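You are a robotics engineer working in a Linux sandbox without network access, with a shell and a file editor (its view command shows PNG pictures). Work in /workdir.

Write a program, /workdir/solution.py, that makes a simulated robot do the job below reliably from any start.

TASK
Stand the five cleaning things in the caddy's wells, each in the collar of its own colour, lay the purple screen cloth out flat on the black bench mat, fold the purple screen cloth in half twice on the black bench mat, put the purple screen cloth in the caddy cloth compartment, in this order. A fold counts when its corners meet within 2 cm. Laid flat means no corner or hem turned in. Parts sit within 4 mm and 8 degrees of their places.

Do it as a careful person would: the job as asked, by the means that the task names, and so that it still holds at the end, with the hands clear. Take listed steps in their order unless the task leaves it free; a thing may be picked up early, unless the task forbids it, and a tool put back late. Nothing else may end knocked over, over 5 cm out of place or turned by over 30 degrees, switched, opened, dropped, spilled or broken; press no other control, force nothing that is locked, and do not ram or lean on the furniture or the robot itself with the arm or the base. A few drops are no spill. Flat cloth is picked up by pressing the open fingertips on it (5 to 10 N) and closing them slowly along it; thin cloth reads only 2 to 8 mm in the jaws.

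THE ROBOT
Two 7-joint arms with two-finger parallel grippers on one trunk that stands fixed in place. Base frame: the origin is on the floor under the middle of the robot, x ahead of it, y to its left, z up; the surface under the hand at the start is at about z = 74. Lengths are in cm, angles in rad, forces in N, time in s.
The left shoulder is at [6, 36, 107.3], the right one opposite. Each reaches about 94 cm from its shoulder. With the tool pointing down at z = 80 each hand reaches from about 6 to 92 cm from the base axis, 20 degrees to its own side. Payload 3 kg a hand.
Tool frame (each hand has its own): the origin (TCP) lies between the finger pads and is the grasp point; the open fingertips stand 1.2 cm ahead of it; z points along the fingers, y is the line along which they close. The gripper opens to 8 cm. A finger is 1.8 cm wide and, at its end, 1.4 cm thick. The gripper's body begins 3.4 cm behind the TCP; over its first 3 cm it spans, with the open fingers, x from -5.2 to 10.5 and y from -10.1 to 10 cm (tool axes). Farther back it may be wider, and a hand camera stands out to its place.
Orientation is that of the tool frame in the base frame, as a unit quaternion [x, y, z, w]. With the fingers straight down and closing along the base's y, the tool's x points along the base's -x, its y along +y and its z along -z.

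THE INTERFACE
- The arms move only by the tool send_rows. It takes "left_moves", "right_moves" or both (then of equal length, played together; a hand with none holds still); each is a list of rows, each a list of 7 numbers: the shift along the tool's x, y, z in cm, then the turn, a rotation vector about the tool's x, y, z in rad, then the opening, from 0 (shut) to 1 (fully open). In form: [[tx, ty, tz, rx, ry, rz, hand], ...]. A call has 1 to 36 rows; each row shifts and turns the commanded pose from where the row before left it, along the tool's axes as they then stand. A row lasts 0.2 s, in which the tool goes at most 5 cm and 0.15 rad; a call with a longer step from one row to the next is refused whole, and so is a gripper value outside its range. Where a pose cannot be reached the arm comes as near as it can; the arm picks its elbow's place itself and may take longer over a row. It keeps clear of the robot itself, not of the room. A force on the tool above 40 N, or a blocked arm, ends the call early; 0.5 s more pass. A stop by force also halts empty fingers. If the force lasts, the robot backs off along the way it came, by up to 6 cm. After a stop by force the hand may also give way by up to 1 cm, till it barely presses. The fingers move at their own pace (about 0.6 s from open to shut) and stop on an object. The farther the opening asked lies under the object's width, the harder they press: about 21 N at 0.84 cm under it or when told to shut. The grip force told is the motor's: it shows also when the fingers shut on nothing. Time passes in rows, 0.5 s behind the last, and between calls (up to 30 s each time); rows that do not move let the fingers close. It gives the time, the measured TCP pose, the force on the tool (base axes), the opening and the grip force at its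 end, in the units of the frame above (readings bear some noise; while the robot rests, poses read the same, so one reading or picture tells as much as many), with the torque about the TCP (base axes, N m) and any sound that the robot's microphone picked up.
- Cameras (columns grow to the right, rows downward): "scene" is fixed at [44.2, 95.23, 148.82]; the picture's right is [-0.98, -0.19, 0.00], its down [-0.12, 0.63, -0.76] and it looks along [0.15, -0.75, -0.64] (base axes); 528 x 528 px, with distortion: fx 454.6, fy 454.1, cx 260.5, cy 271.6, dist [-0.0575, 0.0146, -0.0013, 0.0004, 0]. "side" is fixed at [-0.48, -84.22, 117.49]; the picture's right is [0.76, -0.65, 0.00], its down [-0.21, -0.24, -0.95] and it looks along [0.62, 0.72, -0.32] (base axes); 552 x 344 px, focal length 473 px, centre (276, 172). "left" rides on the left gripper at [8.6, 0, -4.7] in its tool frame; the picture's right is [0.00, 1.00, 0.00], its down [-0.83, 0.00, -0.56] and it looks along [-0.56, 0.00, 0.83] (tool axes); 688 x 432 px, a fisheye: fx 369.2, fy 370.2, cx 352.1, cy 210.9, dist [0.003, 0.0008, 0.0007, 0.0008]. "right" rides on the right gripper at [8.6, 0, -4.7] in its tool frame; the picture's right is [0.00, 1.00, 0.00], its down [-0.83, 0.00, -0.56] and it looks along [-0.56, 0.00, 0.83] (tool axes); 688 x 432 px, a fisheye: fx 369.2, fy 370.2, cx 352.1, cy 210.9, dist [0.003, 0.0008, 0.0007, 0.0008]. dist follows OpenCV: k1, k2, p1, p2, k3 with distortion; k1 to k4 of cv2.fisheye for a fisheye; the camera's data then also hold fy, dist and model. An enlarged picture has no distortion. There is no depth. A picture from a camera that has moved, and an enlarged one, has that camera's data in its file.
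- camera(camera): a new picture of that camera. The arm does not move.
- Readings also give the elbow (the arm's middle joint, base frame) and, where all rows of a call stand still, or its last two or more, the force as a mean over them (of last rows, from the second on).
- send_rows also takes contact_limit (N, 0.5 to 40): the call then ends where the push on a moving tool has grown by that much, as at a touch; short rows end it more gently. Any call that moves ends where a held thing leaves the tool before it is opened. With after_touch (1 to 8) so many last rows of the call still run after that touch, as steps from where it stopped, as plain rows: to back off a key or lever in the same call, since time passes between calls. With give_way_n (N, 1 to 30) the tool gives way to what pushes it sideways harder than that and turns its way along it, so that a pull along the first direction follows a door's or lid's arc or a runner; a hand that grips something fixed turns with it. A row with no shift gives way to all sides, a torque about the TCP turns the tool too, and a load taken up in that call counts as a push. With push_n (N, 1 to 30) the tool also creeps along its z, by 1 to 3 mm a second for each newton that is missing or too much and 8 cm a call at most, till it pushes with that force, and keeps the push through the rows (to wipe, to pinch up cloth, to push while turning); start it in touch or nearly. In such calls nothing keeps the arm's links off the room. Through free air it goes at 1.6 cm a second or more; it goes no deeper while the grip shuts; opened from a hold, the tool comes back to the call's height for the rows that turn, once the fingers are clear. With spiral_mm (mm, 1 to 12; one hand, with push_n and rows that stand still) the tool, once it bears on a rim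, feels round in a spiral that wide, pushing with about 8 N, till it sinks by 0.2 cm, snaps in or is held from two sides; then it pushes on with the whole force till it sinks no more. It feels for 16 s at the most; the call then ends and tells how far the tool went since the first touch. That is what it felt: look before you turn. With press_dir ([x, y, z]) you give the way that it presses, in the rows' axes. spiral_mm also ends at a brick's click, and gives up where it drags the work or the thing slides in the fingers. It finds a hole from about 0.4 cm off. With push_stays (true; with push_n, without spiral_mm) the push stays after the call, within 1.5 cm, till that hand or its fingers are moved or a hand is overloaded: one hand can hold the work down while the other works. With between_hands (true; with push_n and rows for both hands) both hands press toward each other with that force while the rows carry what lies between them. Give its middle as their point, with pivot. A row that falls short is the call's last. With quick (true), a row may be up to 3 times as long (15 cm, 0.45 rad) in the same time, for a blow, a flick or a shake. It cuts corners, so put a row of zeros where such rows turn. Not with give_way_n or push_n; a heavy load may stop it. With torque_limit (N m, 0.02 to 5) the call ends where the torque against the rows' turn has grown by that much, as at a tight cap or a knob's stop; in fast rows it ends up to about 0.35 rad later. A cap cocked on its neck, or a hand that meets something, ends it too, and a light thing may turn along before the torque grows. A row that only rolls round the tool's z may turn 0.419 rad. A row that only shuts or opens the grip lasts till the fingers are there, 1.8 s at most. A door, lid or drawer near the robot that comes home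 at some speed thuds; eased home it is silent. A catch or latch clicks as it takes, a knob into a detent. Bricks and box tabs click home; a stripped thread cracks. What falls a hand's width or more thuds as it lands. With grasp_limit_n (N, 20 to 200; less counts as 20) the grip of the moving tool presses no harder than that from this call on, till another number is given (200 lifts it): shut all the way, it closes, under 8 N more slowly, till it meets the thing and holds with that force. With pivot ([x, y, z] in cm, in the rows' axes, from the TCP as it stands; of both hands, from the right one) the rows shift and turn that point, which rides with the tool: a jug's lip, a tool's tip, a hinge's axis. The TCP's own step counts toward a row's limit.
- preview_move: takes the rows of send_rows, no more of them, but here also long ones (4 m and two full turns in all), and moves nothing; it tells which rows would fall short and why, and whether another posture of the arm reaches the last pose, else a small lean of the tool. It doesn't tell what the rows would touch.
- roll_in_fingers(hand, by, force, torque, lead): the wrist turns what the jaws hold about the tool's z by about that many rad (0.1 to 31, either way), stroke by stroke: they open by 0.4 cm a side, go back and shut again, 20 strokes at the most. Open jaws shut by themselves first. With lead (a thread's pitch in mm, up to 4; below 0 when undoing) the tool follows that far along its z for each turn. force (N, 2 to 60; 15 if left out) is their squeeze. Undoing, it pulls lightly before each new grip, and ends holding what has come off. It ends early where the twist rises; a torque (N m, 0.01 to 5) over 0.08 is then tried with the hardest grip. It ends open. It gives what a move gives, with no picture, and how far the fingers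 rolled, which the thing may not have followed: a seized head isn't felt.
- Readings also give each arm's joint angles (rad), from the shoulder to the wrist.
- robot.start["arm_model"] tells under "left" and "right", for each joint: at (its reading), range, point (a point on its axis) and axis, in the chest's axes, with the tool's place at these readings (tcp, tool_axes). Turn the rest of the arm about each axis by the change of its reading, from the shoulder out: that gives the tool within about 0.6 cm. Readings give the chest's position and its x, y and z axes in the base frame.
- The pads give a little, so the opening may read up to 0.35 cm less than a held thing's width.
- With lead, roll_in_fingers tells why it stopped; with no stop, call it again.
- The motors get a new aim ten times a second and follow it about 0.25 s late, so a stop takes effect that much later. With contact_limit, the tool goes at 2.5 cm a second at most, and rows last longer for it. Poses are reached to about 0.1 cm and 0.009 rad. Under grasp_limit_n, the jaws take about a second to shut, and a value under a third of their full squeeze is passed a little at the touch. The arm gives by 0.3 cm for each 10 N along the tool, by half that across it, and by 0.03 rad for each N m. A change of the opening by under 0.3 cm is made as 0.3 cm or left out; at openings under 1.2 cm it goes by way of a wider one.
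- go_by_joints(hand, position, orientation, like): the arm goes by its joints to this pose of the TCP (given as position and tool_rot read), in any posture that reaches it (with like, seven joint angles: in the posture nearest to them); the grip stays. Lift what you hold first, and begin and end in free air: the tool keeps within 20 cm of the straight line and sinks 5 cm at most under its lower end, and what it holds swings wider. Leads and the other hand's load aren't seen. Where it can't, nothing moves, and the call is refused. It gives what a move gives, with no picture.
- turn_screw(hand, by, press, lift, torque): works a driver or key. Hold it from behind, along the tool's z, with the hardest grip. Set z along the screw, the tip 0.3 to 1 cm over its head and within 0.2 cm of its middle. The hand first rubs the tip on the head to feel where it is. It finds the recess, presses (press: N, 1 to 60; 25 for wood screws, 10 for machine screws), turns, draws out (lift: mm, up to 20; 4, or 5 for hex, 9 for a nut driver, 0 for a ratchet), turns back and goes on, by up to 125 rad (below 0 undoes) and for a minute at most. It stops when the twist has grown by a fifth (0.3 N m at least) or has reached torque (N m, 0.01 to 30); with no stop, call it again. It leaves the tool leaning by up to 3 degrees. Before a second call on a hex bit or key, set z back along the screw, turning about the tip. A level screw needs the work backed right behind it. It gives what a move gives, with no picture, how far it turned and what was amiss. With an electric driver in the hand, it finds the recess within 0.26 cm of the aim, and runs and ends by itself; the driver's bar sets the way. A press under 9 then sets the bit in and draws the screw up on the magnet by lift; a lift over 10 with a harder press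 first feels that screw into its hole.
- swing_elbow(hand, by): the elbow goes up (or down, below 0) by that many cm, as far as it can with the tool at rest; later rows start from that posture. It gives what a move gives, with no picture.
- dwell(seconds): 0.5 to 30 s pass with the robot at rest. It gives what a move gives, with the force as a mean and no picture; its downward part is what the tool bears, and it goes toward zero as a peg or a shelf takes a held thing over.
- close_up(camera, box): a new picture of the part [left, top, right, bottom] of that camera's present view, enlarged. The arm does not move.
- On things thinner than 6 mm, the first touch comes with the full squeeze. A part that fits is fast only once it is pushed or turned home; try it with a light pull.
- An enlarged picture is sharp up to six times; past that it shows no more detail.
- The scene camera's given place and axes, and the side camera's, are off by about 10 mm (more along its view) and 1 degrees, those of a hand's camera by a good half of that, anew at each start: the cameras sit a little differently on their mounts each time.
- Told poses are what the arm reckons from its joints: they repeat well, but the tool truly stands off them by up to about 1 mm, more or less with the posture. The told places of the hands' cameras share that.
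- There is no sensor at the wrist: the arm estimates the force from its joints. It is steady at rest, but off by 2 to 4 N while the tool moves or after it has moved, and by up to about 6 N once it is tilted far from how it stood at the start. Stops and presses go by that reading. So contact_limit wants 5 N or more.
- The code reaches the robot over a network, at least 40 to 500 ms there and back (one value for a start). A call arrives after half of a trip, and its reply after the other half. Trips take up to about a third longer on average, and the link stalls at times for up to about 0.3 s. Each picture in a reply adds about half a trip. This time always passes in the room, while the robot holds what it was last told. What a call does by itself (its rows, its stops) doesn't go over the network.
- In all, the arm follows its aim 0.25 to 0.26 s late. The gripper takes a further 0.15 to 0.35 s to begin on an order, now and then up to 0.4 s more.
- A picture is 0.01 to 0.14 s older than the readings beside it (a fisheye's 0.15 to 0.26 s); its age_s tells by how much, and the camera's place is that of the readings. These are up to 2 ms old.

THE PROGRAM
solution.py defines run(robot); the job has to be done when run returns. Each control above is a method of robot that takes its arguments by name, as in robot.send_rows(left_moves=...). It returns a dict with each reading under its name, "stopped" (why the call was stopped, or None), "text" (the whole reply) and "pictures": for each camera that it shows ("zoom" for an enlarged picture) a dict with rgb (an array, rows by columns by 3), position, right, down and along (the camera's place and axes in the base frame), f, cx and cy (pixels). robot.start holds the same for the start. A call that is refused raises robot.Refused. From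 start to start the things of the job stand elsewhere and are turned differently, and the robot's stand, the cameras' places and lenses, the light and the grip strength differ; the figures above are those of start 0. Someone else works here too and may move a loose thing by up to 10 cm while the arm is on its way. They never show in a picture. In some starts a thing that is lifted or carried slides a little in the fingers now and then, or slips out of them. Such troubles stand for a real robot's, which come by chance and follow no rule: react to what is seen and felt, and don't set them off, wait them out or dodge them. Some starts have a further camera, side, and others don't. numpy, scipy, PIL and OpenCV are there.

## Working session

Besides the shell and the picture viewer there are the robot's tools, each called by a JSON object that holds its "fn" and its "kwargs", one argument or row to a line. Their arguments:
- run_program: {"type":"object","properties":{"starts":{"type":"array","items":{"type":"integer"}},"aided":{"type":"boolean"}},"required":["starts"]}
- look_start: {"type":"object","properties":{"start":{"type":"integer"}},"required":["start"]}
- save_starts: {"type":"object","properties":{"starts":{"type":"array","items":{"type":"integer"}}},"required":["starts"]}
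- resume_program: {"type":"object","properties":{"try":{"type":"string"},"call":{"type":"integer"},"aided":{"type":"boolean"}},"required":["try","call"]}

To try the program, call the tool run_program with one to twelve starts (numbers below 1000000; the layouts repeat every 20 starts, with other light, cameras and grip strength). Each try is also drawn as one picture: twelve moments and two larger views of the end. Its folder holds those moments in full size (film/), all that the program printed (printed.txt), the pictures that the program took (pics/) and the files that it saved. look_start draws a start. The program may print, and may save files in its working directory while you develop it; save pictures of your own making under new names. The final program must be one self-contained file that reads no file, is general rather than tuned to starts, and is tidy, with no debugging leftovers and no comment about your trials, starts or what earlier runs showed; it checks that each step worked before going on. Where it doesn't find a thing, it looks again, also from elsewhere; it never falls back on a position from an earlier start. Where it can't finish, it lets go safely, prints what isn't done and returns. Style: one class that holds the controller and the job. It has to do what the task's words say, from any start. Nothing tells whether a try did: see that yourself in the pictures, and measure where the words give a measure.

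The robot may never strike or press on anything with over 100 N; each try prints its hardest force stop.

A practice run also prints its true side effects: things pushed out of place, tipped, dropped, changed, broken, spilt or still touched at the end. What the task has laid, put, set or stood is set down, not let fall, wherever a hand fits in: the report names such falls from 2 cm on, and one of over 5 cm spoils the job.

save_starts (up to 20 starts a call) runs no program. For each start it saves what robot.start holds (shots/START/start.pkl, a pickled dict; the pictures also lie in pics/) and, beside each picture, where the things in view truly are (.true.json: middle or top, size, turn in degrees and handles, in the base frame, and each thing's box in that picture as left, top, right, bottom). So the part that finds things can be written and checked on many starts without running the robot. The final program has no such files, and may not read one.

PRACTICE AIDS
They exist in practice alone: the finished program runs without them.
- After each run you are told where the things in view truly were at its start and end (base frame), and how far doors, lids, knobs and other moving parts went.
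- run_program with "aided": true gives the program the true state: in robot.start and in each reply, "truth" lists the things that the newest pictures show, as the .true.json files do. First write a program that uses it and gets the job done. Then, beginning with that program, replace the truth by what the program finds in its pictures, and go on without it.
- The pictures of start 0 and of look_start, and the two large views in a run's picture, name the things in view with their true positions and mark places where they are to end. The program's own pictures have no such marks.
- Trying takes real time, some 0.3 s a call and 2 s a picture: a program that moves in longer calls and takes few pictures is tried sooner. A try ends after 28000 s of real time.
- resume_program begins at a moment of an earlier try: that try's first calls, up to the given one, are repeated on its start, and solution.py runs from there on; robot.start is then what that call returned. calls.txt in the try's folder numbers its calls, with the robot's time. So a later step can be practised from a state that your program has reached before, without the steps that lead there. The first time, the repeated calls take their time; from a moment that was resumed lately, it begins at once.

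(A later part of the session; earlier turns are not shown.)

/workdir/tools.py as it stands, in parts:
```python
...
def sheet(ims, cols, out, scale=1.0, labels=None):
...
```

{"fn": "run_program", "kwargs": {
  "starts": [1000,1001,1003,1005,1006,1008,1011,1015,1016,1017,1018,1019]
}}

```text
start 1000: the program ran to its end; ended at 802 s after 340 calls; force stops 0; side effects: none; picture: runs/064_start1000/film.png
truly, at the start (base frame, cm): blue screen spray middle [46.2, -47.1, 79.5], turned -112.0 degrees; red screen brush middle [45.6, 38.8, 78.5], turned -114.0 degrees; green polish jar middle [47.3, 32.1, 76.9], turned 23.0 degrees; yellow swab tube middle [47.9, -37.4, 78.0], turned 66.0 degrees; orange dust blower middle [80.0, -42.7, 79.2], turned -68.0 degrees; purple screen cloth middle [64.8, -40.9, 76.1], its own corners [[56.8, -34.7, 76.5], [64.1, -39.6, 74.1], [70.8, -41.9, 74.1], [63.9, -32.5, 74.1]], 19% lying open; black bench mat top [66.4, -4.0, 74.0], turned -90.0 degrees; caddy cloth compartment top [62.6, 38.5, 74.5], turned 90.0 degrees; screen care caddy middle [65.2, 38.5, 75.5], turned -90.0 degrees
truly, at the end (base frame, cm): blue screen spray middle [75.1, 45.9, 80.0], turned -116.0 degrees; red screen brush middle [75.1, 42.1, 79.0], turned -114.0 degrees; green polish jar middle [75.1, 38.2, 77.4], turned 32.0 degrees; yellow swab tube middle [75.1, 34.2, 78.5], turned 126.0 degrees; orange dust blower middle [75.2, 30.6, 79.7], turned -63.0 degrees; purple screen cloth middle [62.4, 38.4, 74.9], its own corners [[69.3, 30.5, 74.7], [69.4, 30.6, 74.8], [69.0, 32.5, 76.5], [69.1, 31.5, 74.6]], 26% lying open; black bench mat top [66.4, -4.0, 74.0], turned -90.0 degrees; caddy cloth compartment top [62.6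, 38.5, 74.5], turned 90.0 degrees; grey replacement remote middle [53.7, 60.5, 74.9], turned 2.0 degrees; screen care caddy middle [65.2, 38.5, 75.5], turned -90.0 degrees
Trying again, as the opposite corner did not lie free.

start 1001: the program ran to its end; ended at 848 s after 361 calls; force stops 0; side effects: none; picture: runs/064_start1001/film.png
truly, at the start (base frame, cm): blue screen spray middle [52.9, -37.1, 79.5], turned 47.0 degrees; red screen brush middle [52.3, 38.3, 78.5], turned -95.0 degrees; green polish jar middle [55.0, 53.0, 76.9], turned -134.0 degrees; yellow swab tube middle [50.2, -42.6, 78.0], turned 51.0 degrees; orange dust blower middle [78.0, -53.0, 79.2], turned 18.0 degrees; purple screen cloth middle [65.9, -50.5, 76.0], its own corners [[61.2, -40.1, 76.0], [65.8, -48.4, 74.1], [73.6, -52.0, 74.1], [67.4, -43.1, 74.5]], 21% lying open; black bench mat top [71.4, -4.0, 74.0], turned -90.0 degrees; caddy cloth compartment top [67.6, 38.5, 74.5], turned 90.0 degrees; screen care caddy middle [70.2, 38.5, 75.5], turned -90.0 degrees
truly, at the end (base frame, cm): blue screen spray middle [80.2, 45.8, 80.0], turned 48.0 degrees; red screen brush middle [80.2, 42.1, 79.0], turned -95.0 degrees; green polish jar middle [80.2, 38.3, 77.4], turned -135.0 degrees; yellow swab tube middle [80.2, 34.2, 78.5], turned 7.0 degrees; orange dust blower middle [80.1, 30.8, 79.7], turned 19.0 degrees; purple screen cloth middle [67.1, 38.0, 75.0], its own corners [[73.9, 30.5, 74.6], [73.3, 29.5, 74.6], [73.7, 29.6, 74.6], [74.1, 31.9, 76.2]], 26% lying open; black bench mat top [71.4, -4.0, 74.0], turned -90.0 degrees; caddy cloth compartment top [67.6, 38.5, 74.5], turned 90.0 degrees; grey replacement remote middle [58.7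, 60.5, 74.9], turned 2.0 degrees; screen care caddy middle [70.2, 38.5, 75.5], turned -90.0 degrees
truly, parts that move: brown carton right bottom flap turns from 90 (shut) to 0 (open) degrees: -0 at the start, -0 to -0 on the way, -0 at the end; brown carton right wall turns from 90 (shut) to 0 (open) degrees: 2 at the start, 2 to 2 on the way, 2 at the end; brown carton back bottom flap turns from 90 (shut) to 0 (open) degrees: 0 at the start, 0 to 0 on the way, 0 at the end; brown carton back wall turns from 90 (shut) to 0 (open) degrees: 178 at the start, 178 to 178 on the way, 178 at the end; brown carton back top flap turns from 90 (shut) to 0 (open) degrees: 0 at the start, 0 to 0 on the way, 0 at the end
Trying again, as the opposite corner did not lie free.
Trying again, as the opposite corner did not lie free.

start 1003: the program ran to its end; ended at 677 s after 313 calls; force stops 0; side effects: none; picture: runs/064_start1003/film.png
truly, at the start (base frame, cm): blue screen spray middle [52.3, -22.3, 79.5], turned 48.0 degrees; red screen brush middle [54.4, 56.0, 78.5], turned -82.0 degrees; green polish jar middle [53.0, 45.2, 76.9], turned -123.0 degrees; yellow swab tube middle [55.7, -29.6, 78.0], turned 136.0 degrees; orange dust blower middle [80.6, -28.7, 79.2], turned 29.0 degrees; purple screen cloth middle [70.9, -33.5, 75.9], its own corners [[67.1, -23.6, 76.6], [70.9, -31.4, 74.1], [77.2, -35.2, 74.1], [69.5, -25.7, 77.5]], 21% lying open; black bench mat top [71.4, 11.0, 74.0], turned -90.0 degrees; caddy cloth compartment top [67.6, 53.5, 74.5], turned 90.0 degrees; screen care caddy middle [70.2, 53.5, 75.5], turned -90.0 degrees
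truly, at the end (base frame, cm): blue screen spray middle [80.1, 60.9, 80.0], turned 49.0 degrees; red screen brush middle [80.1, 57.1, 79.0], turned -82.0 degrees; green polish jar middle [80.1, 53.3, 77.4], turned -153.0 degrees; yellow swab tube middle [80.2, 49.2, 78.5], turned 46.0 degrees; orange dust blower middle [80.2, 45.7, 79.7], turned 28.0 degrees; purple screen cloth middle [67.6, 53.2, 74.8], its own corners [[75.2, 45.8, 74.9], [74.1, 45.9, 74.6], [75.1, 45.6, 74.7], [75.0, 45.8, 74.8]], 25% lying open; black bench mat top [71.4, 11.0, 74.0], turned -90.0 degrees; caddy cloth compartment top [67.6, 53.5, 74.5], turned 90.0 degrees; screen care caddy middle [70.2, 53.5, 75.5], turned -90.0 degrees; green signal board middle [63.2, -64.0, 76.3], turned 0.0 degrees

start 1005: the program ran to its end; ended at 655 s after 329 calls; force stops 0; side effects: none; picture: runs/064_start1005/film.png
truly, at the start (base frame, cm): blue screen spray middle [42.6, -49.8, 79.5], turned 140.0 degrees; red screen brush middle [40.3, 33.4, 78.5], turned -108.0 degrees; green polish jar middle [41.0, 24.0, 76.9], turned 14.0 degrees; yellow swab tube middle [48.1, -45.1, 78.0], turned -30.0 degrees; orange dust blower middle [79.8, -52.2, 79.2], turned -153.0 degrees; purple screen cloth middle [58.5, -49.2, 75.9], its own corners [[55.4, -37.4, 77.5], [58.3, -46.9, 74.1], [64.1, -52.7, 74.2], [60.7, -40.8, 75.2]], 23% lying open; black bench mat top [61.5, -9.0, 74.0], turned -90.0 degrees; caddy cloth compartment top [57.6, 33.5, 74.5], turned 90.0 degrees
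truly, at the end (base frame, cm): blue screen spray middle [70.1, 40.9, 80.0], turned 141.0 degrees; red screen brush middle [70.1, 37.2, 79.0], turned -109.0 degrees; green polish jar middle [70.1, 33.3, 77.4], turned -47.0 degrees; yellow swab tube middle [70.1, 29.2, 78.5], turned 61.0 degrees; orange dust blower middle [70.1, 25.7, 79.7], turned -152.0 degrees; purple screen cloth middle [57.9, 33.9, 74.8], its own corners [[65.9, 27.2, 75.9], [65.8, 27.3, 75.3], [65.7, 26.9, 74.6], [65.1, 27.0, 74.6]], 26% lying open; black bench mat top [61.5, -9.0, 74.0], turned -90.0 degrees; caddy cloth compartment top [57.6, 33.5, 74.5], turned 90.0 degrees; grey replacement remote middle [48.7, 55.5, 74.9], turned 2.0 degrees; screen care caddy middle [60.2, 33.5, 75.5], turned -90.0 degrees; red tape gun middle [56.0, 66.1, 76.9], turned 0.0 degrees
Trying again, as no neighbouring corner lay free.

start 1006: the program ran to its end; ended at 908 s after 399 calls; force stops 0; side effects: none; picture: runs/064_start1006/film.png
truly, at the start (base frame, cm): blue screen spray middle [41.9, -36.0, 79.5], turned -177.0 degrees; red screen brush middle [41.7, 42.8, 78.5], turned -81.0 degrees; green polish jar middle [38.6, 28.2, 76.9], turned -177.0 degrees; yellow swab tube middle [40.5, -48.4, 78.0], turned 146.0 degrees; orange dust blower middle [88.9, -40.8, 79.2], turned -153.0 degrees; purple screen cloth middle [59.6, -49.7, 75.7], its own corners [[55.7, -39.7, 76.6], [58.5, -48.1, 74.1], [64.8, -50.8, 74.1], [61.3, -42.2, 74.4]], 22% lying open; black bench mat top [61.4, -4.0, 74.0], turned -90.0 degrees; caddy cloth compartment top [57.6, 38.5, 74.5], turned 90.0 degrees; screen care caddy middle [60.2, 38.5, 75.5], turned -90.0 degrees; caddy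 leaflet middle [84.7, 49.0, 87.3], turned -90.0 degrees
truly, at the end (base frame, cm): blue screen spray middle [70.1, 45.9, 80.0], turned -173.0 degrees; red screen brush middle [70.1, 42.1, 79.0], turned -81.0 degrees; green polish jar middle [70.1, 38.2, 77.4], turned -177.0 degrees; yellow swab tube middle [70.3, 34.2, 78.5], turned 148.0 degrees; orange dust blower middle [70.2, 30.7, 79.7], turned -105.0 degrees; purple screen cloth middle [57.8, 38.2, 74.8], its own corners [[65.5, 31.1, 75.0], [64.8, 31.4, 74.6], [65.3, 30.9, 74.7], [65.4, 30.9, 75.0]], 27% lying open; black bench mat top [61.4, -4.0, 74.0], turned -90.0 degrees; caddy cloth compartment top [57.6, 38.5, 74.5], turned 90.0 degrees; screen care caddy middle [60.2, 38.5, 75.5], turned -90.0 degrees; grey replacement remote middle [48.7, 60.5, 74.9], turned 2.0 degrees; red tape gun middle [56.1, 71.0, 76.9], turned 0.0 degrees

start 1008: the program ran to its end; ended at 725 s after 319 calls; force stops 0; side effects: none; picture: runs/064_start1008/film.png
truly, at the start (base frame, cm): blue screen spray middle [45.0, -40.4, 79.5], turned 75.0 degrees; red screen brush middle [44.3, 36.8, 78.5], turned -84.0 degrees; green polish jar middle [48.6, 53.1, 76.9], turned 142.0 degrees; yellow swab tube middle [40.5, -45.1, 78.0], turned 85.0 degrees; orange dust blower middle [71.6, -41.3, 79.2], turned 130.0 degrees; purple screen cloth middle [60.8, -41.1, 76.2], its own corners [[52.2, -34.9, 76.1], [59.9, -39.4, 74.1], [68.0, -42.3, 74.1], [59.4, -32.7, 74.7]], 20% lying open; black bench mat top [61.5, -4.0, 74.0], turned -90.0 degrees; caddy cloth compartment top [57.6, 38.5, 74.5], turned 90.0 degrees; screen care caddy middle [60.2, 38.5, 75.5], turned -90.0 degrees; caddy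 leaflet middle [84.4, 38.3, 87.3], turned -90.0 degrees
truly, at the end (base frame, cm): blue screen spray middle [70.1, 46.0, 80.0], turned 75.0 degrees; red screen brush middle [70.0, 42.2, 79.0], turned -84.0 degrees; green polish jar middle [70.1, 38.2, 77.4], turned -172.0 degrees; yellow swab tube middle [70.0, 34.3, 78.5], turned 59.0 degrees; orange dust blower middle [70.1, 30.7, 79.7], turned 133.0 degrees; purple screen cloth middle [57.6, 39.0, 74.7], its own corners [[64.5, 31.1, 74.7], [64.0, 31.3, 74.6], [65.1, 31.2, 74.8], [64.8, 31.4, 74.7]], 27% lying open; black bench mat top [61.5, -4.0, 74.0], turned -90.0 degrees; caddy cloth compartment top [57.5, 38.5, 74.5], turned 90.0 degrees; screen care caddy middle [60.1, 38.5, 75.5], turned -90.0 degrees; grey replacement remote middle [48.7, 60.5, 74.9], turned 2.0 degrees; red tape gun middle [56.0, 71.1, 76.9], turned 0.0 degrees
truly, parts that move: brown carton right bottom flap turns from 90 (shut) to 0 (open) degrees: -0 at the start, -0 to -0 on the way, -0 at the end; brown carton right wall turns from 90 (shut) to 0 (open) degrees: 2 at the start, 2 to 2 on the way, 2 at the end; brown carton back bottom flap turns from 90 (shut) to 0 (open) degrees: 0 at the start, 0 to 0 on the way, 0 at the end; brown carton back wall turns from 90 (shut) to 0 (open) degrees: 178 at the start, 178 to 178 on the way, 178 at the end; brown carton back top flap turns from 90 (shut) to 0 (open) degrees: 0 at the start, 0 to 0 on the way, 0 at the end

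start 1011: the program ran to its end; ended at 997 s after 437 calls; force stops 0; side effects: none; picture: runs/064_start1011/film.png
truly, at the start (base frame, cm): blue screen spray middle [51.3, -39.4, 79.5], turned 42.0 degrees; red screen brush middle [46.5, 35.5, 78.5], turned -110.0 degrees; green polish jar middle [47.9, 49.7, 76.9], turned 70.0 degrees; yellow swab tube middle [50.8, -32.0, 78.0], turned 141.0 degrees; orange dust blower middle [84.8, -34.6, 79.2], turned 163.0 degrees; purple screen cloth middle [61.3, -40.0, 75.9], its own corners [[54.5, -30.9, 75.9], [61.8, -39.1, 74.1], [66.6, -44.5, 74.1], [64.1, -29.7, 74.1]], 24% lying open; black bench mat top [66.4, 1.0, 74.0], turned -90.0 degrees; caddy cloth compartment top [62.6, 43.5, 74.5], turned 90.0 degrees; screen care caddy middle [65.2, 43.5, 75.5], turned -90.0 degrees
truly, at the end (base frame, cm): blue screen spray middle [75.1, 50.9, 80.0], turned 42.0 degrees; red screen brush middle [75.1, 47.1, 79.0], turned -110.0 degrees; green polish jar middle [75.1, 43.3, 77.4], turned 67.0 degrees; yellow swab tube middle [75.1, 39.3, 78.5], turned -158.0 degrees; orange dust blower middle [75.2, 35.7, 79.7], turned 166.0 degrees; purple screen cloth middle [63.0, 44.3, 74.9], its own corners [[70.7, 37.5, 74.6], [70.6, 37.6, 75.5], [70.6, 37.6, 75.6], [70.4, 37.3, 74.6]], 25% lying open; black bench mat top [66.4, 1.0, 74.0], turned -90.0 degrees; caddy cloth compartment top [62.6, 43.5, 74.5], turned 90.0 degrees; screen care caddy middle [65.2, 43.5, 75.5], turned -90.0 degrees; grey replacement remote middle [53.7, 65.5, 74.9], turned 2.0 degrees
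truly, parts that move: brown carton right bottom flap turns from 90 (shut) to 0 (open) degrees: -0 at the start, -0 to -0 on the way, -0 at the end

start 1015: the program ran to its end; ended at 1155 s after 479 calls; force stops 0; side effects: none; picture: runs/064_start1015/film.png
truly, at the start (base frame, cm): blue screen spray middle [75.5, -36.2, 79.5], turned 130.0 degrees; red screen brush middle [45.7, 45.2, 78.5], turned -100.0 degrees; green polish jar middle [47.5, 37.1, 76.9], turned -163.0 degrees; yellow swab tube middle [48.0, -35.8, 78.0], turned -91.0 degrees; orange dust blower middle [89.3, -34.6, 79.2], turned -150.0 degrees; purple screen cloth middle [61.3, -40.0, 75.9], its own corners [[54.5, -30.9, 75.9], [61.8, -39.2, 74.1], [66.6, -44.6, 74.1], [64.1, -29.7, 74.1]], 24% lying open; black bench mat top [66.4, 1.0, 74.0], turned -90.0 degrees; caddy cloth compartment top [62.6, 43.5, 74.5], turned 90.0 degrees; green signal board middle [58.2, -74.0, 76.3], turned 0.0 degrees; brown supply board middle [58.2, -83.0, 76.8], turned 0.0 degrees; slim speaker middle [73.2, -78.5, 75.2], turned -87.0 degrees; screen care caddy middle [65.2, 43.5, 75.5], turned -90.0 degrees
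truly, at the end (base frame, cm): blue screen spray middle [75.2, 51.0, 80.0], turned 130.0 degrees; red screen brush middle [75.2, 47.0, 79.0], turned -100.0 degrees; green polish jar middle [75.1, 43.3, 77.4], turned 122.0 degrees; yellow swab tube middle [75.1, 39.2, 78.5], turned -92.0 degrees; orange dust blower middle [75.2, 35.6, 79.7], turned -149.0 degrees; purple screen cloth middle [62.5, 44.0, 74.7], its own corners [[69.7, 36.5, 75.1], [69.8, 36.3, 75.0], [69.4, 36.6, 74.6], [69.2, 36.3, 74.6]], 27% lying open; black bench mat top [66.4, 1.0, 74.0], turned -90.0 degrees; caddy cloth compartment top [62.6, 43.5, 74.5], turned 90.0 degrees; screen care caddy middle [65.2, 43.5, 75.5], turned -90.0 degrees; grey replacement remote middle [53.7, 65.5, 74.9], turned 2.0 degrees
Trying again, as the opposite corner did not lie free.

start 1016: the program ran to its end; ended at 1320 s after 509 calls; force stops 0; side effects: none; picture: runs/064_start1016/film.png
truly, at the start (base frame, cm): blue screen spray middle [49.0, -44.2, 79.5], turned 11.0 degrees; red screen brush middle [47.2, 42.1, 78.5], turned -93.0 degrees; green polish jar middle [47.5, 56.6, 76.9], turned 54.0 degrees; yellow swab tube middle [50.1, -31.9, 78.0], turned 110.0 degrees; orange dust blower middle [83.3, -42.2, 79.2], turned 60.0 degrees; purple screen cloth middle [61.5, -43.7, 75.9], its own corners [[55.4, -34.0, 76.0], [62.1, -41.3, 74.1], [70.2, -45.8, 74.1], [59.0, -36.4, 78.3]], 22% lying open; black bench mat top [66.4, 1.0, 74.0], turned -90.0 degrees; caddy cloth compartment top [62.6, 43.5, 74.5], turned 90.0 degrees; screen care caddy middle [65.2, 43.5, 75.5], turned -90.0 degrees
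truly, at the end (base frame, cm): blue screen spray middle [75.1, 50.9, 80.0], turned 11.0 degrees; red screen brush middle [75.1, 47.2, 79.0], turned -93.0 degrees; green polish jar middle [75.1, 43.3, 77.4], turned 55.0 degrees; yellow swab tube middle [75.1, 39.2, 78.5], turned 110.0 degrees; orange dust blower middle [75.1, 35.7, 79.7], turned 60.0 degrees; purple screen cloth middle [62.6, 43.5, 74.8], its own corners [[69.5, 36.2, 75.7], [69.6, 36.3, 74.8], [70.2, 36.1, 75.2], [69.6, 36.3, 75.6]], 25% lying open; black bench mat top [66.4, 1.0, 74.0], turned -90.0 degrees; caddy cloth compartment top [62.6, 43.5, 74.5], turned 90.0 degrees; screen care caddy middle [65.2, 43.5, 75.5], turned -90.0 degrees; grey replacement remote middle [53.7, 65.5, 74.9], turned 2.0 degrees
truly, parts that move: brown carton right bottom flap turns from 90 (shut) to 0 (open) degrees: -0 at the start, -0 to -0 on the way, -0 at the end; brown carton right wall turns from 90 (shut) to 0 (open) degrees: 2 at the start, 2 to 2 on the way, 2 at the end; brown carton back bottom flap turns from 90 (shut) to 0 (open) degrees: 0 at the start, 0 to 0 on the way, 0 at the end; brown carton back wall turns from 90 (shut) to 0 (open) degrees: 178 at the start, 178 to 178 on the way, 178 at the end
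Trying again, as the opposite corner did not lie free.

start 1017: the program ran to its end; ended at 799 s after 371 calls; force stops 0; side effects: none; picture: runs/064_start1017/film.png
truly, at the start (base frame, cm): blue screen spray middle [41.1, -38.7, 79.5], turned 53.0 degrees; red screen brush middle [41.9, 37.4, 78.5], turned -89.0 degrees; green polish jar middle [39.4, 31.1, 76.9], turned -62.0 degrees; yellow swab tube middle [41.1, -47.2, 78.0], turned -172.0 degrees; orange dust blower middle [81.7, -39.7, 79.2], turned -12.0 degrees; purple screen cloth middle [56.3, -45.0, 75.9], its own corners [[49.5, -35.9, 75.9], [56.8, -44.1, 74.1], [61.6, -49.5, 74.1], [59.2, -34.7, 74.1]], 24% lying open; black bench mat top [61.5, -4.0, 74.0], turned -90.0 degrees; caddy cloth compartment top [57.6, 38.5, 74.5], turned 90.0 degrees; screen care caddy middle [60.2, 38.5, 75.5], turned -90.0 degrees
truly, at the end (base frame, cm): blue screen spray middle [70.1, 45.8, 80.0], turned 54.0 degrees; red screen brush middle [70.1, 42.2, 79.0], turned -88.0 degrees; green polish jar middle [70.1, 38.3, 77.4], turned -122.0 degrees; yellow swab tube middle [70.1, 34.3, 78.5], turned 128.0 degrees; orange dust blower middle [70.1, 30.7, 79.7], turned -11.0 degrees; purple screen cloth middle [57.8, 38.4, 74.8], its own corners [[65.4, 31.0, 75.2], [64.2, 30.8, 74.6], [65.1, 30.7, 75.0], [65.0, 30.9, 75.0]], 26% lying open; black bench mat top [61.5, -4.0, 74.0], turned -90.0 degrees; caddy cloth compartment top [57.6, 38.5, 74.5], turned 90.0 degrees; screen care caddy middle [60.2, 38.5, 75.5], turned -90.0 degrees; grey replacement remote middle [48.7, 60.5, 74.9], turned 2.0 degrees; red tape gun middle [56.0, 71.1, 76.9], turned 0.0 degrees
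Trying again, as the cloth was not held by opposite corners.

start 1018: the program ran to its end; ended at 619 s after 302 calls; force stops 0; side effects: none; picture: runs/064_start1018/film.png
truly, at the start (base frame, cm): blue screen spray middle [47.9, -47.0, 79.5], turned 46.0 degrees; red screen brush middle [48.9, 37.8, 78.5], turned -72.0 degrees; green polish jar middle [46.8, 52.2, 76.9], turned 129.0 degrees; yellow swab tube middle [46.7, -39.4, 78.0], turned 26.0 degrees; orange dust blower middle [83.5, -38.1, 79.2], turned 66.0 degrees; purple screen cloth middle [64.1, -41.6, 76.1], its own corners [[61.7, -30.0, 76.5], [65.4, -39.0, 74.0], [72.5, -45.5, 74.1], [61.6, -35.9, 77.3]], 20% lying open; black bench mat top [66.4, 1.0, 74.0], turned -90.0 degrees; caddy cloth compartment top [62.6, 43.5, 74.5], turned 90.0 degrees; screen care caddy middle [65.2, 43.5, 75.5], turned -90.0 degrees; caddy leaflet middle [89.7, 54.0, 87.3], turned -90.0 degrees
truly, at the end (base frame, cm): blue screen spray middle [75.1, 50.8, 80.0], turned 46.0 degrees; red screen brush middle [75.1, 47.1, 79.0], turned -72.0 degrees; green polish jar middle [75.1, 43.2, 77.4], turned 130.0 degrees; yellow swab tube middle [75.1, 39.2, 78.5], turned 85.0 degrees; orange dust blower middle [75.2, 35.6, 79.7], turned 66.0 degrees; purple screen cloth middle [62.6, 43.2, 74.7], its own corners [[70.4, 36.6, 74.9], [69.4, 36.4, 74.6], [70.5, 35.5, 74.7], [70.5, 35.6, 74.9]], 27% lying open; black bench mat top [66.4, 1.0, 74.0], turned -90.0 degrees; caddy cloth compartment top [62.6, 43.5, 74.5], turned 90.0 degrees; screen care caddy middle [65.2, 43.5, 75.5], turned -90.0 degrees; grey replacement remote middle [53.7, 65.5, 74.9], turned 2.0 degrees
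truly, parts that move: brown carton right bottom flap turns from 90 (shut) to 0 (open) degrees: -0 at the start, -0 to -0 on the way, -0 at the end; brown carton right wall turns from 90 (shut) to 0 (open) degrees: 2 at the start, 2 to 2 on the way, 2 at the end; brown carton back bottom flap turns from 90 (shut) to 0 (open) degrees: 0 at the start, 0 to 0 on the way, 0 at the end

start 1019: the program ran to its end; ended at 1696 s after 737 calls; force stops 0; side effects: none; picture: runs/064_start1019/film.png
truly, at the start (base frame, cm): blue screen spray middle [50.8, -35.8, 79.5], turned 96.0 degrees; red screen brush middle [52.4, 51.0, 78.5], turned -96.0 degrees; green polish jar middle [52.4, 39.7, 76.9], turned 94.0 degrees; yellow swab tube middle [55.8, -31.7, 78.0], turned -172.0 degrees; orange dust blower middle [79.0, -29.4, 79.2], turned 10.0 degrees; purple screen cloth middle [70.5, -37.7, 75.8], its own corners [[68.2, -26.3, 77.4], [70.5, -35.1, 74.1], [76.0, -45.3, 74.1], [75.6, -30.0, 74.5]], 24% lying open; black bench mat top [71.4, 6.0, 74.0], turned -90.0 degrees; caddy cloth compartment top [67.6, 48.5, 74.5], turned 90.0 degrees
truly, at the end (base frame, cm): blue screen spray middle [80.2, 55.9, 80.0], turned 97.0 degrees; red screen brush middle [80.1, 52.1, 79.0], turned -96.0 degrees; green polish jar middle [80.2, 48.3, 77.4], turned 48.0 degrees; yellow swab tube middle [80.2, 44.2, 78.5], turned -82.0 degrees; orange dust blower middle [80.2, 40.6, 79.7], turned 9.0 degrees; purple screen cloth middle [67.7, 48.3, 74.9], its own corners [[75.1, 40.5, 74.7], [74.2, 40.8, 74.6], [75.1, 47.0, 76.2], [75.3, 40.5, 74.8]], 26% lying open; black bench mat top [71.4, 6.0, 74.0], turned -90.0 degrees; caddy cloth compartment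 top [67.6, 48.5, 74.5], turned 90.0 degrees; screen care caddy middle [70.2, 48.5, 75.5], turned -90.0 degrees; green signal board middle [63.2, -69.0, 76.3], turned 0.0 degrees; grey replacement remote middle [58.7, 70.5, 74.9], turned 2.0 degrees
Trying again, as the opposite corner did not lie free.
Trying again, as the lower layer could not be bared.
Trying again, as the lower layer could not be bared.
Trying again, as the opposite corner did not lie free.
Trying again, as the opposite corner did not lie free.
```

```bash
cd /workdir; for s in 1000 1001 1019; do ls runs/064_start$s runs/064_start$s/pics | tail -14; tail -30 runs/064_start$s/calls.txt | cut -c1-200; done
```

```text
347_right.json
347_right.png
349_right.json
349_right.png
368_right.json
368_right.png
372_left.json
372_left.png
375_left.json
375_left.png
388_left.json
388_left.png
390_left.json
390_left.png
311 735.4 s send_rows
312 737.0 s send_rows
313 739.0 s send_rows
314 740.0 s send_rows
315 741.6 s send_rows
316 746.0 s send_rows
317 750.5 s send_rows
318 750.8 s camera
319 754.3 s send_rows
320 756.0 s swing_elbow
321 758.8 s send_rows
322 759.0 s camera
323 762.8 s send_rows
324 763.0 s camera
325 767.0 s send_rows
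326 768.5 s swing_elbow
327 770.5 s send_rows
328 772.4 s send_rows
329 773.6 s send_rows
330 777.0 s send_rows
331 778.6 s send_rows
332 786.6 s send_rows
333 790.1 s send_rows
334 791.7 s send_rows
335 793.9 s send_rows
336 795.9 s send_rows
337 796.2 s camera
338 798.4 s send_rows
339 798.7 s camera
340 801.9 s send_rows
370_right.json
370_right.png
372_right.json
372_right.png
392_right.json
392_right.png
396_left.json
396_left.png
398_left.json
398_left.png
411_left.json
411_left.png
413_left.json
413_left.png
332 783.1 s send_rows
333 784.6 s send_rows
334 786.2 s send_rows
335 788.3 s send_rows
336 789.2 s send_rows
337 790.7 s send_rows
338 795.0 s send_rows
339 799.5 s send_rows
340 799.8 s camera
341 803.1 s send_rows
342 804.8 s go_by_joints
343 807.4 s send_rows
344 807.6 s camera
345 811.5 s send_rows
346 811.7 s camera
347 815.5 s send_rows
348 817.6 s send_rows
349 819.5 s send_rows
350 820.6 s send_rows
351 823.9 s send_rows
352 825.4 s send_rows
353 833.3 s send_rows
354 837.0 s send_rows
355 838.5 s send_rows
356 840.5 s send_rows
357 842.6 s send_rows
358 842.8 s camera
359 844.9 s send_rows
360 845.1 s camera
361 848.0 s send_rows
760_right.json
760_right.png
762_right.json
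762_right.png
781_right.json
781_right.png
785_left.json
785_left.png
787_left.json
787_left.png
800_left.json
800_left.png
802_left.json
802_left.png
708 1629.5 s send_rows
709 1630.9 s send_rows
710 1632.4 s send_rows
711 1634.2 s send_rows
712 1635.1 s send_rows
713 1637.2 s send_rows
714 1641.5 s send_rows
715 1645.8 s send_rows
716 1645.9 s camera
717 1649.1 s send_rows
718 1650.6 s go_by_joints
719 1653.2 s send_rows
720 1653.3 s camera
721 1657.6 s send_rows
722 1657.8 s camera
723 1661.5 s send_rows
724 1664.1 s send_rows
725 1666.0 s send_rows
726 1667.1 s send_rows
727 1670.4 s send_rows
728 1672.4 s send_rows
729 1680.3 s send_rows
730 1685.6 s send_rows
731 1687.0 s send_rows
732 1689.2 s send_rows
733 1690.9 s send_rows
734 1691.0 s camera
735 1692.6 s send_rows
736 1692.7 s camera
737 1695.5 s send_rows
```

```bash
cd /workdir && cat > last.py <<'E'
import sys,glob,os,cv2,numpy as np
from tools import sheet
from PIL import Image
n=sys.argv[1]; k=int(sys.argv[2]); ims=[];labs=[]
for s in sys.argv[3:]:
    fs=sorted(glob.glob(f'runs/{n}_start{s}/pics/*.png'),key=lambda f:int(os.path.basename(f).split('_')[0]))
    for f in fs[-k:]:
        ims.append(np.array(Image.open(f).convert('RGB'))); labs.append(s+' '+os.path.basename(f))
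sheet(ims,k,'v/a.png',min(1,1900/688/k),labs)
E
python3 last.py 064 5 1000 1001 1019
```

```text
(no output)
```

View /workdir/v/a.png

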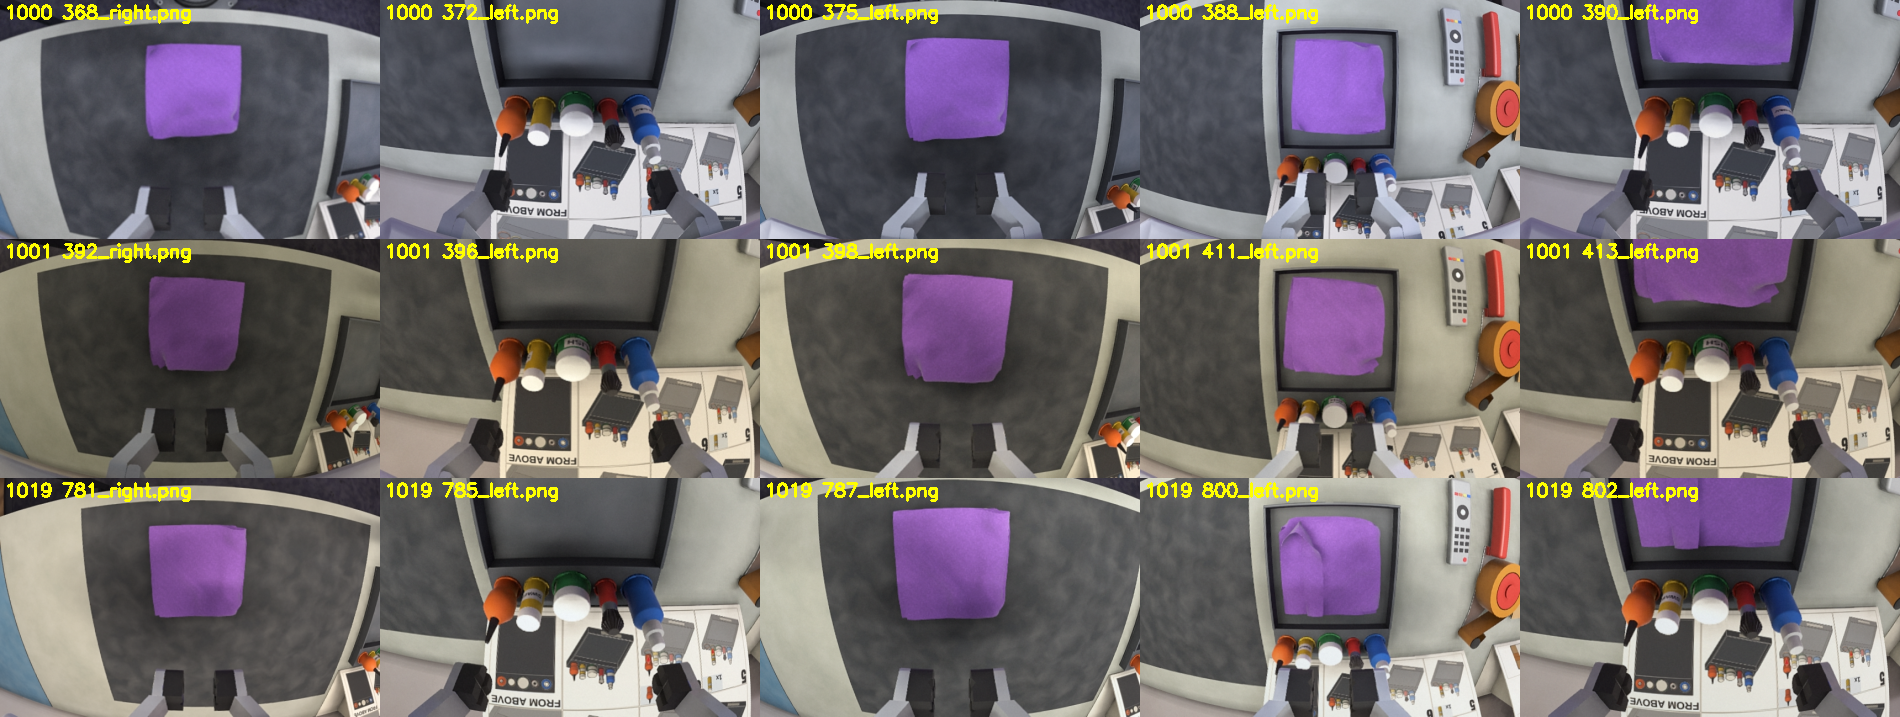

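```bash
cd /workdir && ls runs/064_start1000/film && python3 - <<'E'
import numpy as np,cv2
from PIL import Image
from tools import sheet
ims=[];labs=[]
for s,a,b,c in (('1000','375','388','390'),('1001','398','411','413'),('1019','787','800','802')):
    for k,box in ((a,(230,40,490,290)),(b,(230,50,490,300)),(c,(200,0,520,200))):
        im=Image.open(f'runs/064_start{s}/pics/{k}_left.png').convert('RGB').crop(box).resize((600,577 if k!=c else 375),Image.BICUBIC)
        x=np.zeros((577,600,3),np.uint8); y=np.array(im); x[:y.shape[0]]=np.clip(y*(200/np.percentile(y[...,2],90)),0,255)
        ims.append(x); labs.append(s+' '+k)
sheet(ims,3,'v/a.png',0.9,labs)
E
```

```text
00_0s.png
01_39s.png
02_70s.png
03_106s.png
04_136s.png
05_195s.png
06_242s.png
07_334s.png
08_419s.png
09_586s.png
10_686s.png
11_802s.png
```

View /workdir/v/a.png

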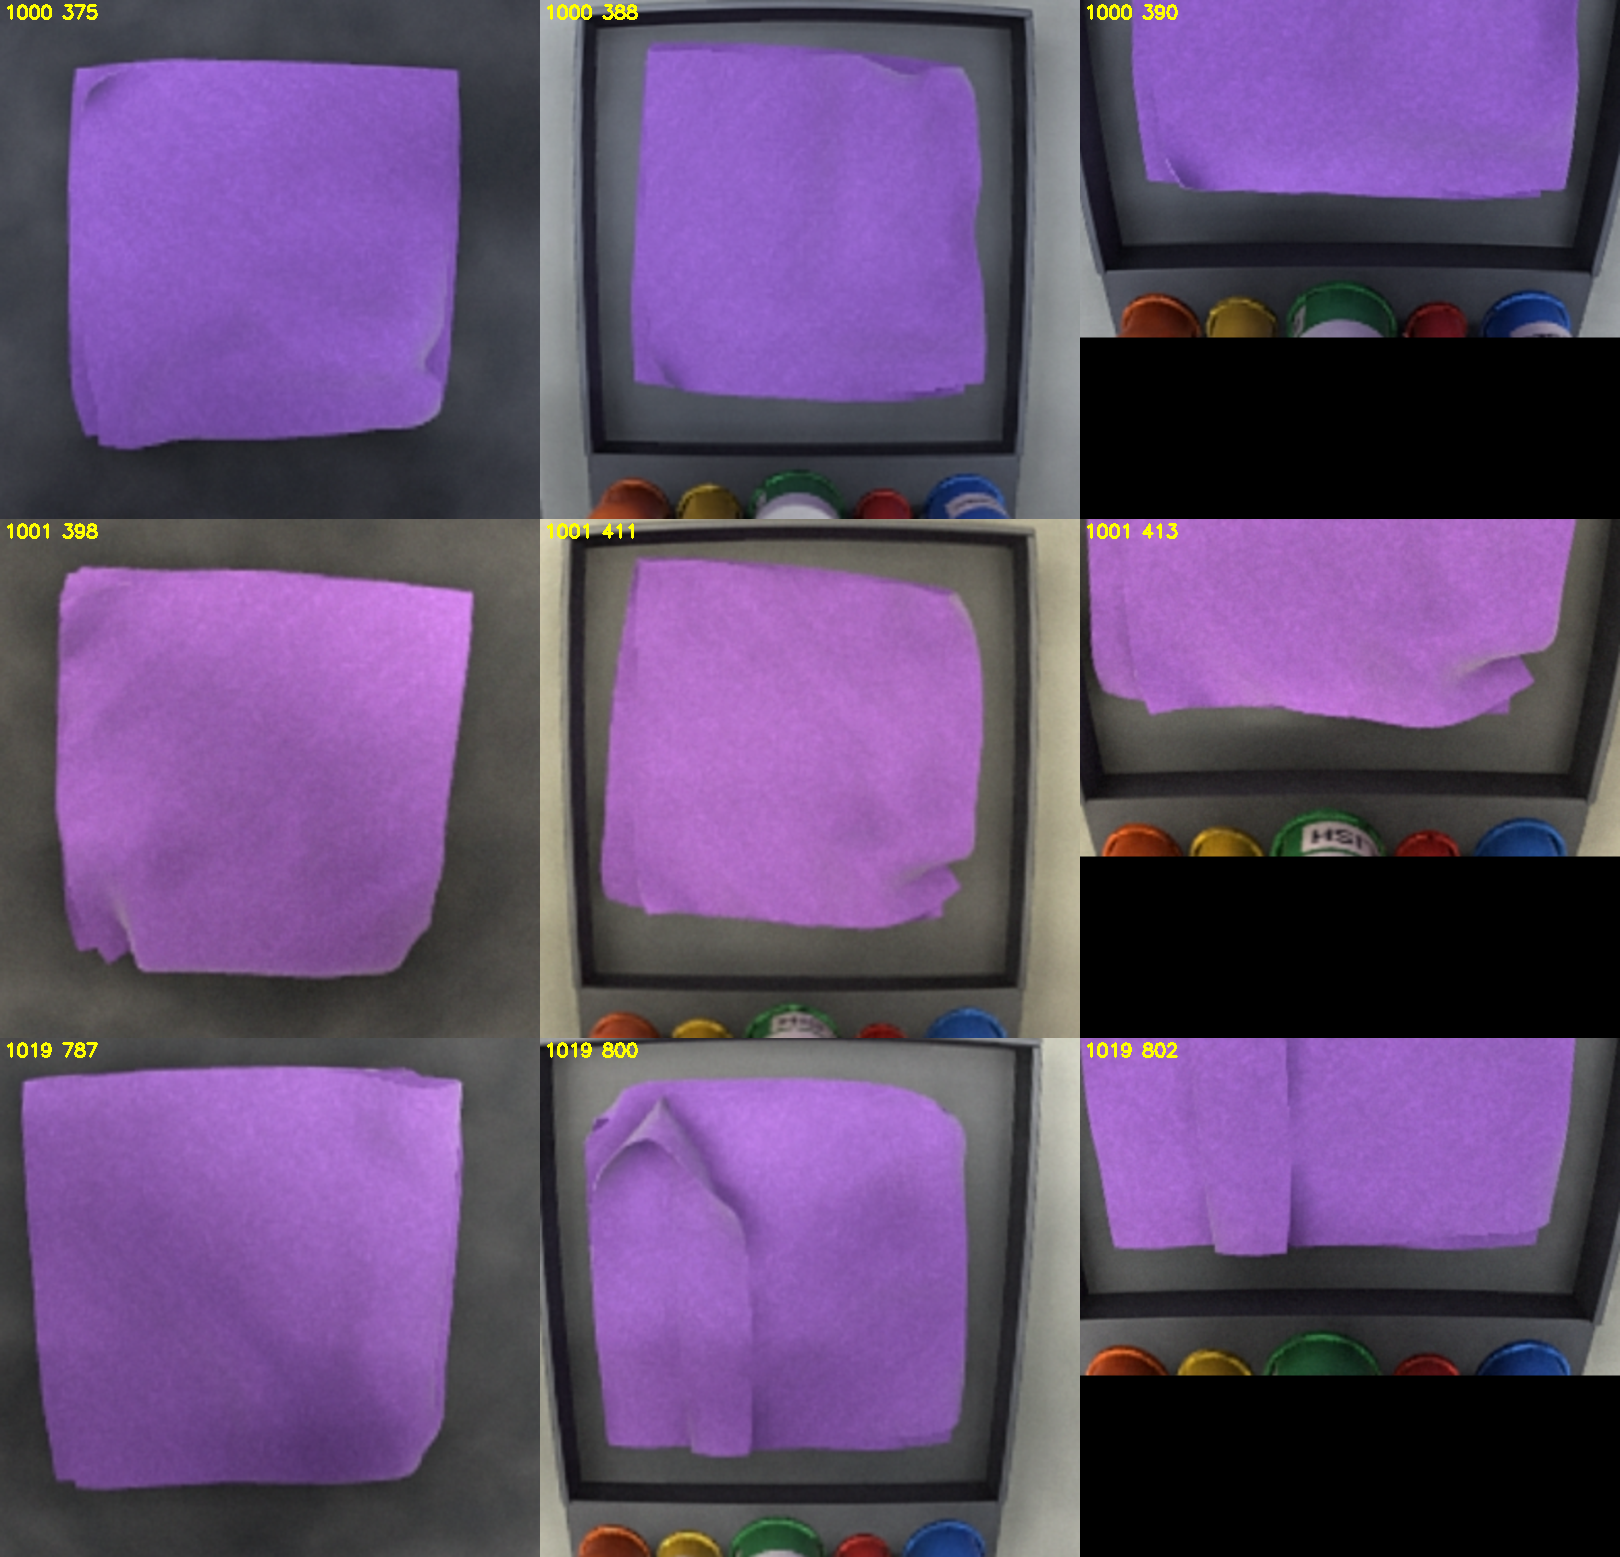

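View /workdir/runs/064_start1000/film.png

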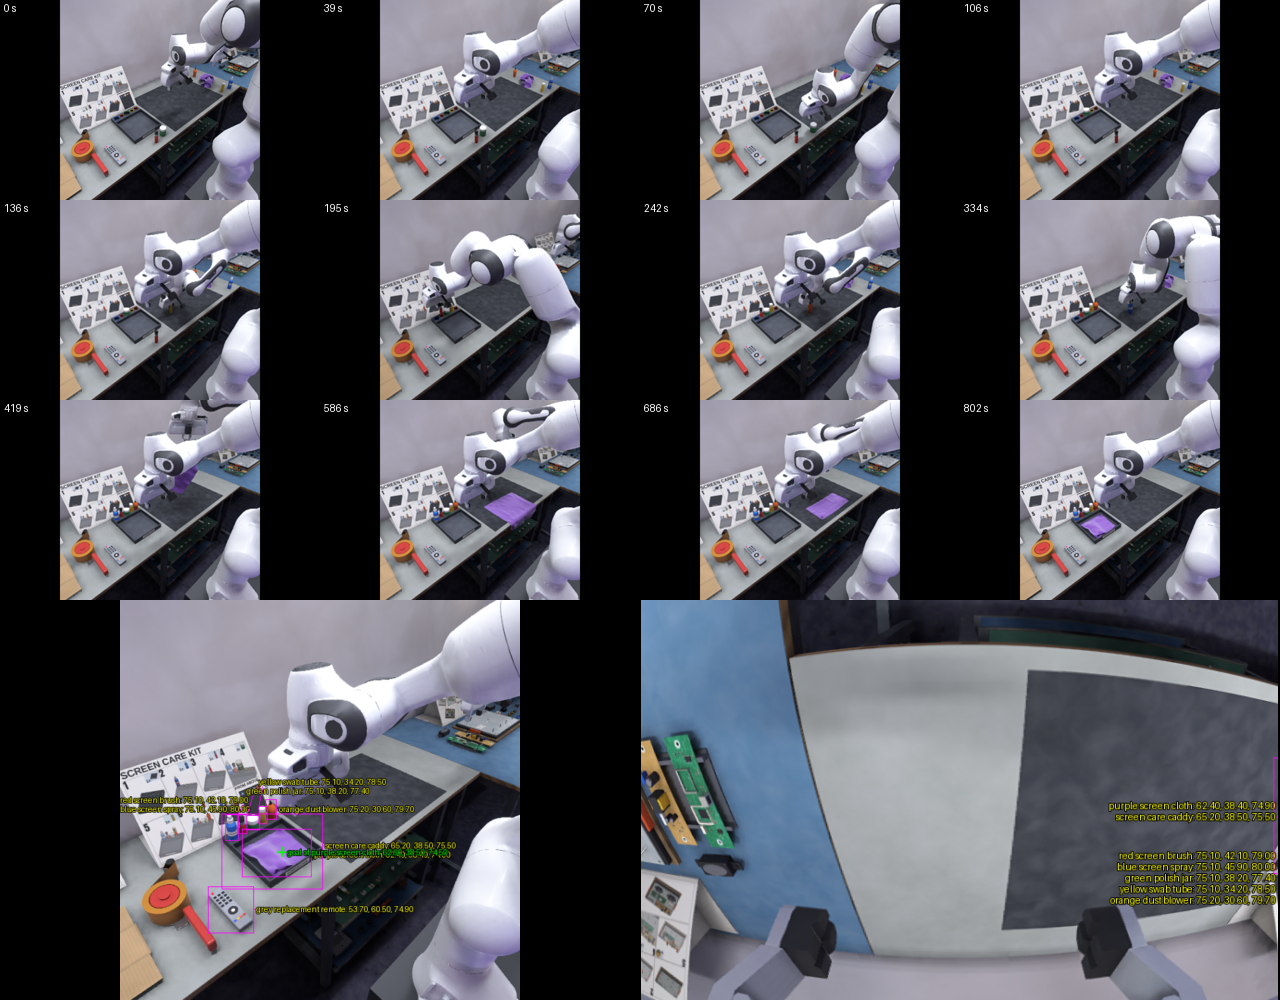

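```bash
cd /workdir && python3 last.py 064 14 1000 1001 && python3 - <<'E'
import glob,os,numpy as np
from PIL import Image
from tools import sheet
ims=[];labs=[]
for s in ('1000','1001'):
    fs=sorted(glob.glob(f'runs/064_start{s}/pics/*.png'),key=lambda f:int(os.path.basename(f).split('_')[0]))
    for f in fs[-13:-5]:
        im=np.array(Image.open(f).convert('RGB')); ims.append(np.clip(im*(200/np.percentile(im[...,2],90)),0,255).astype(np.uint8)); labs.append(s+' '+os.path.basename(f))
sheet(ims,4,'v/a.png',0.7,labs)
E
```

```text
(no output)
```

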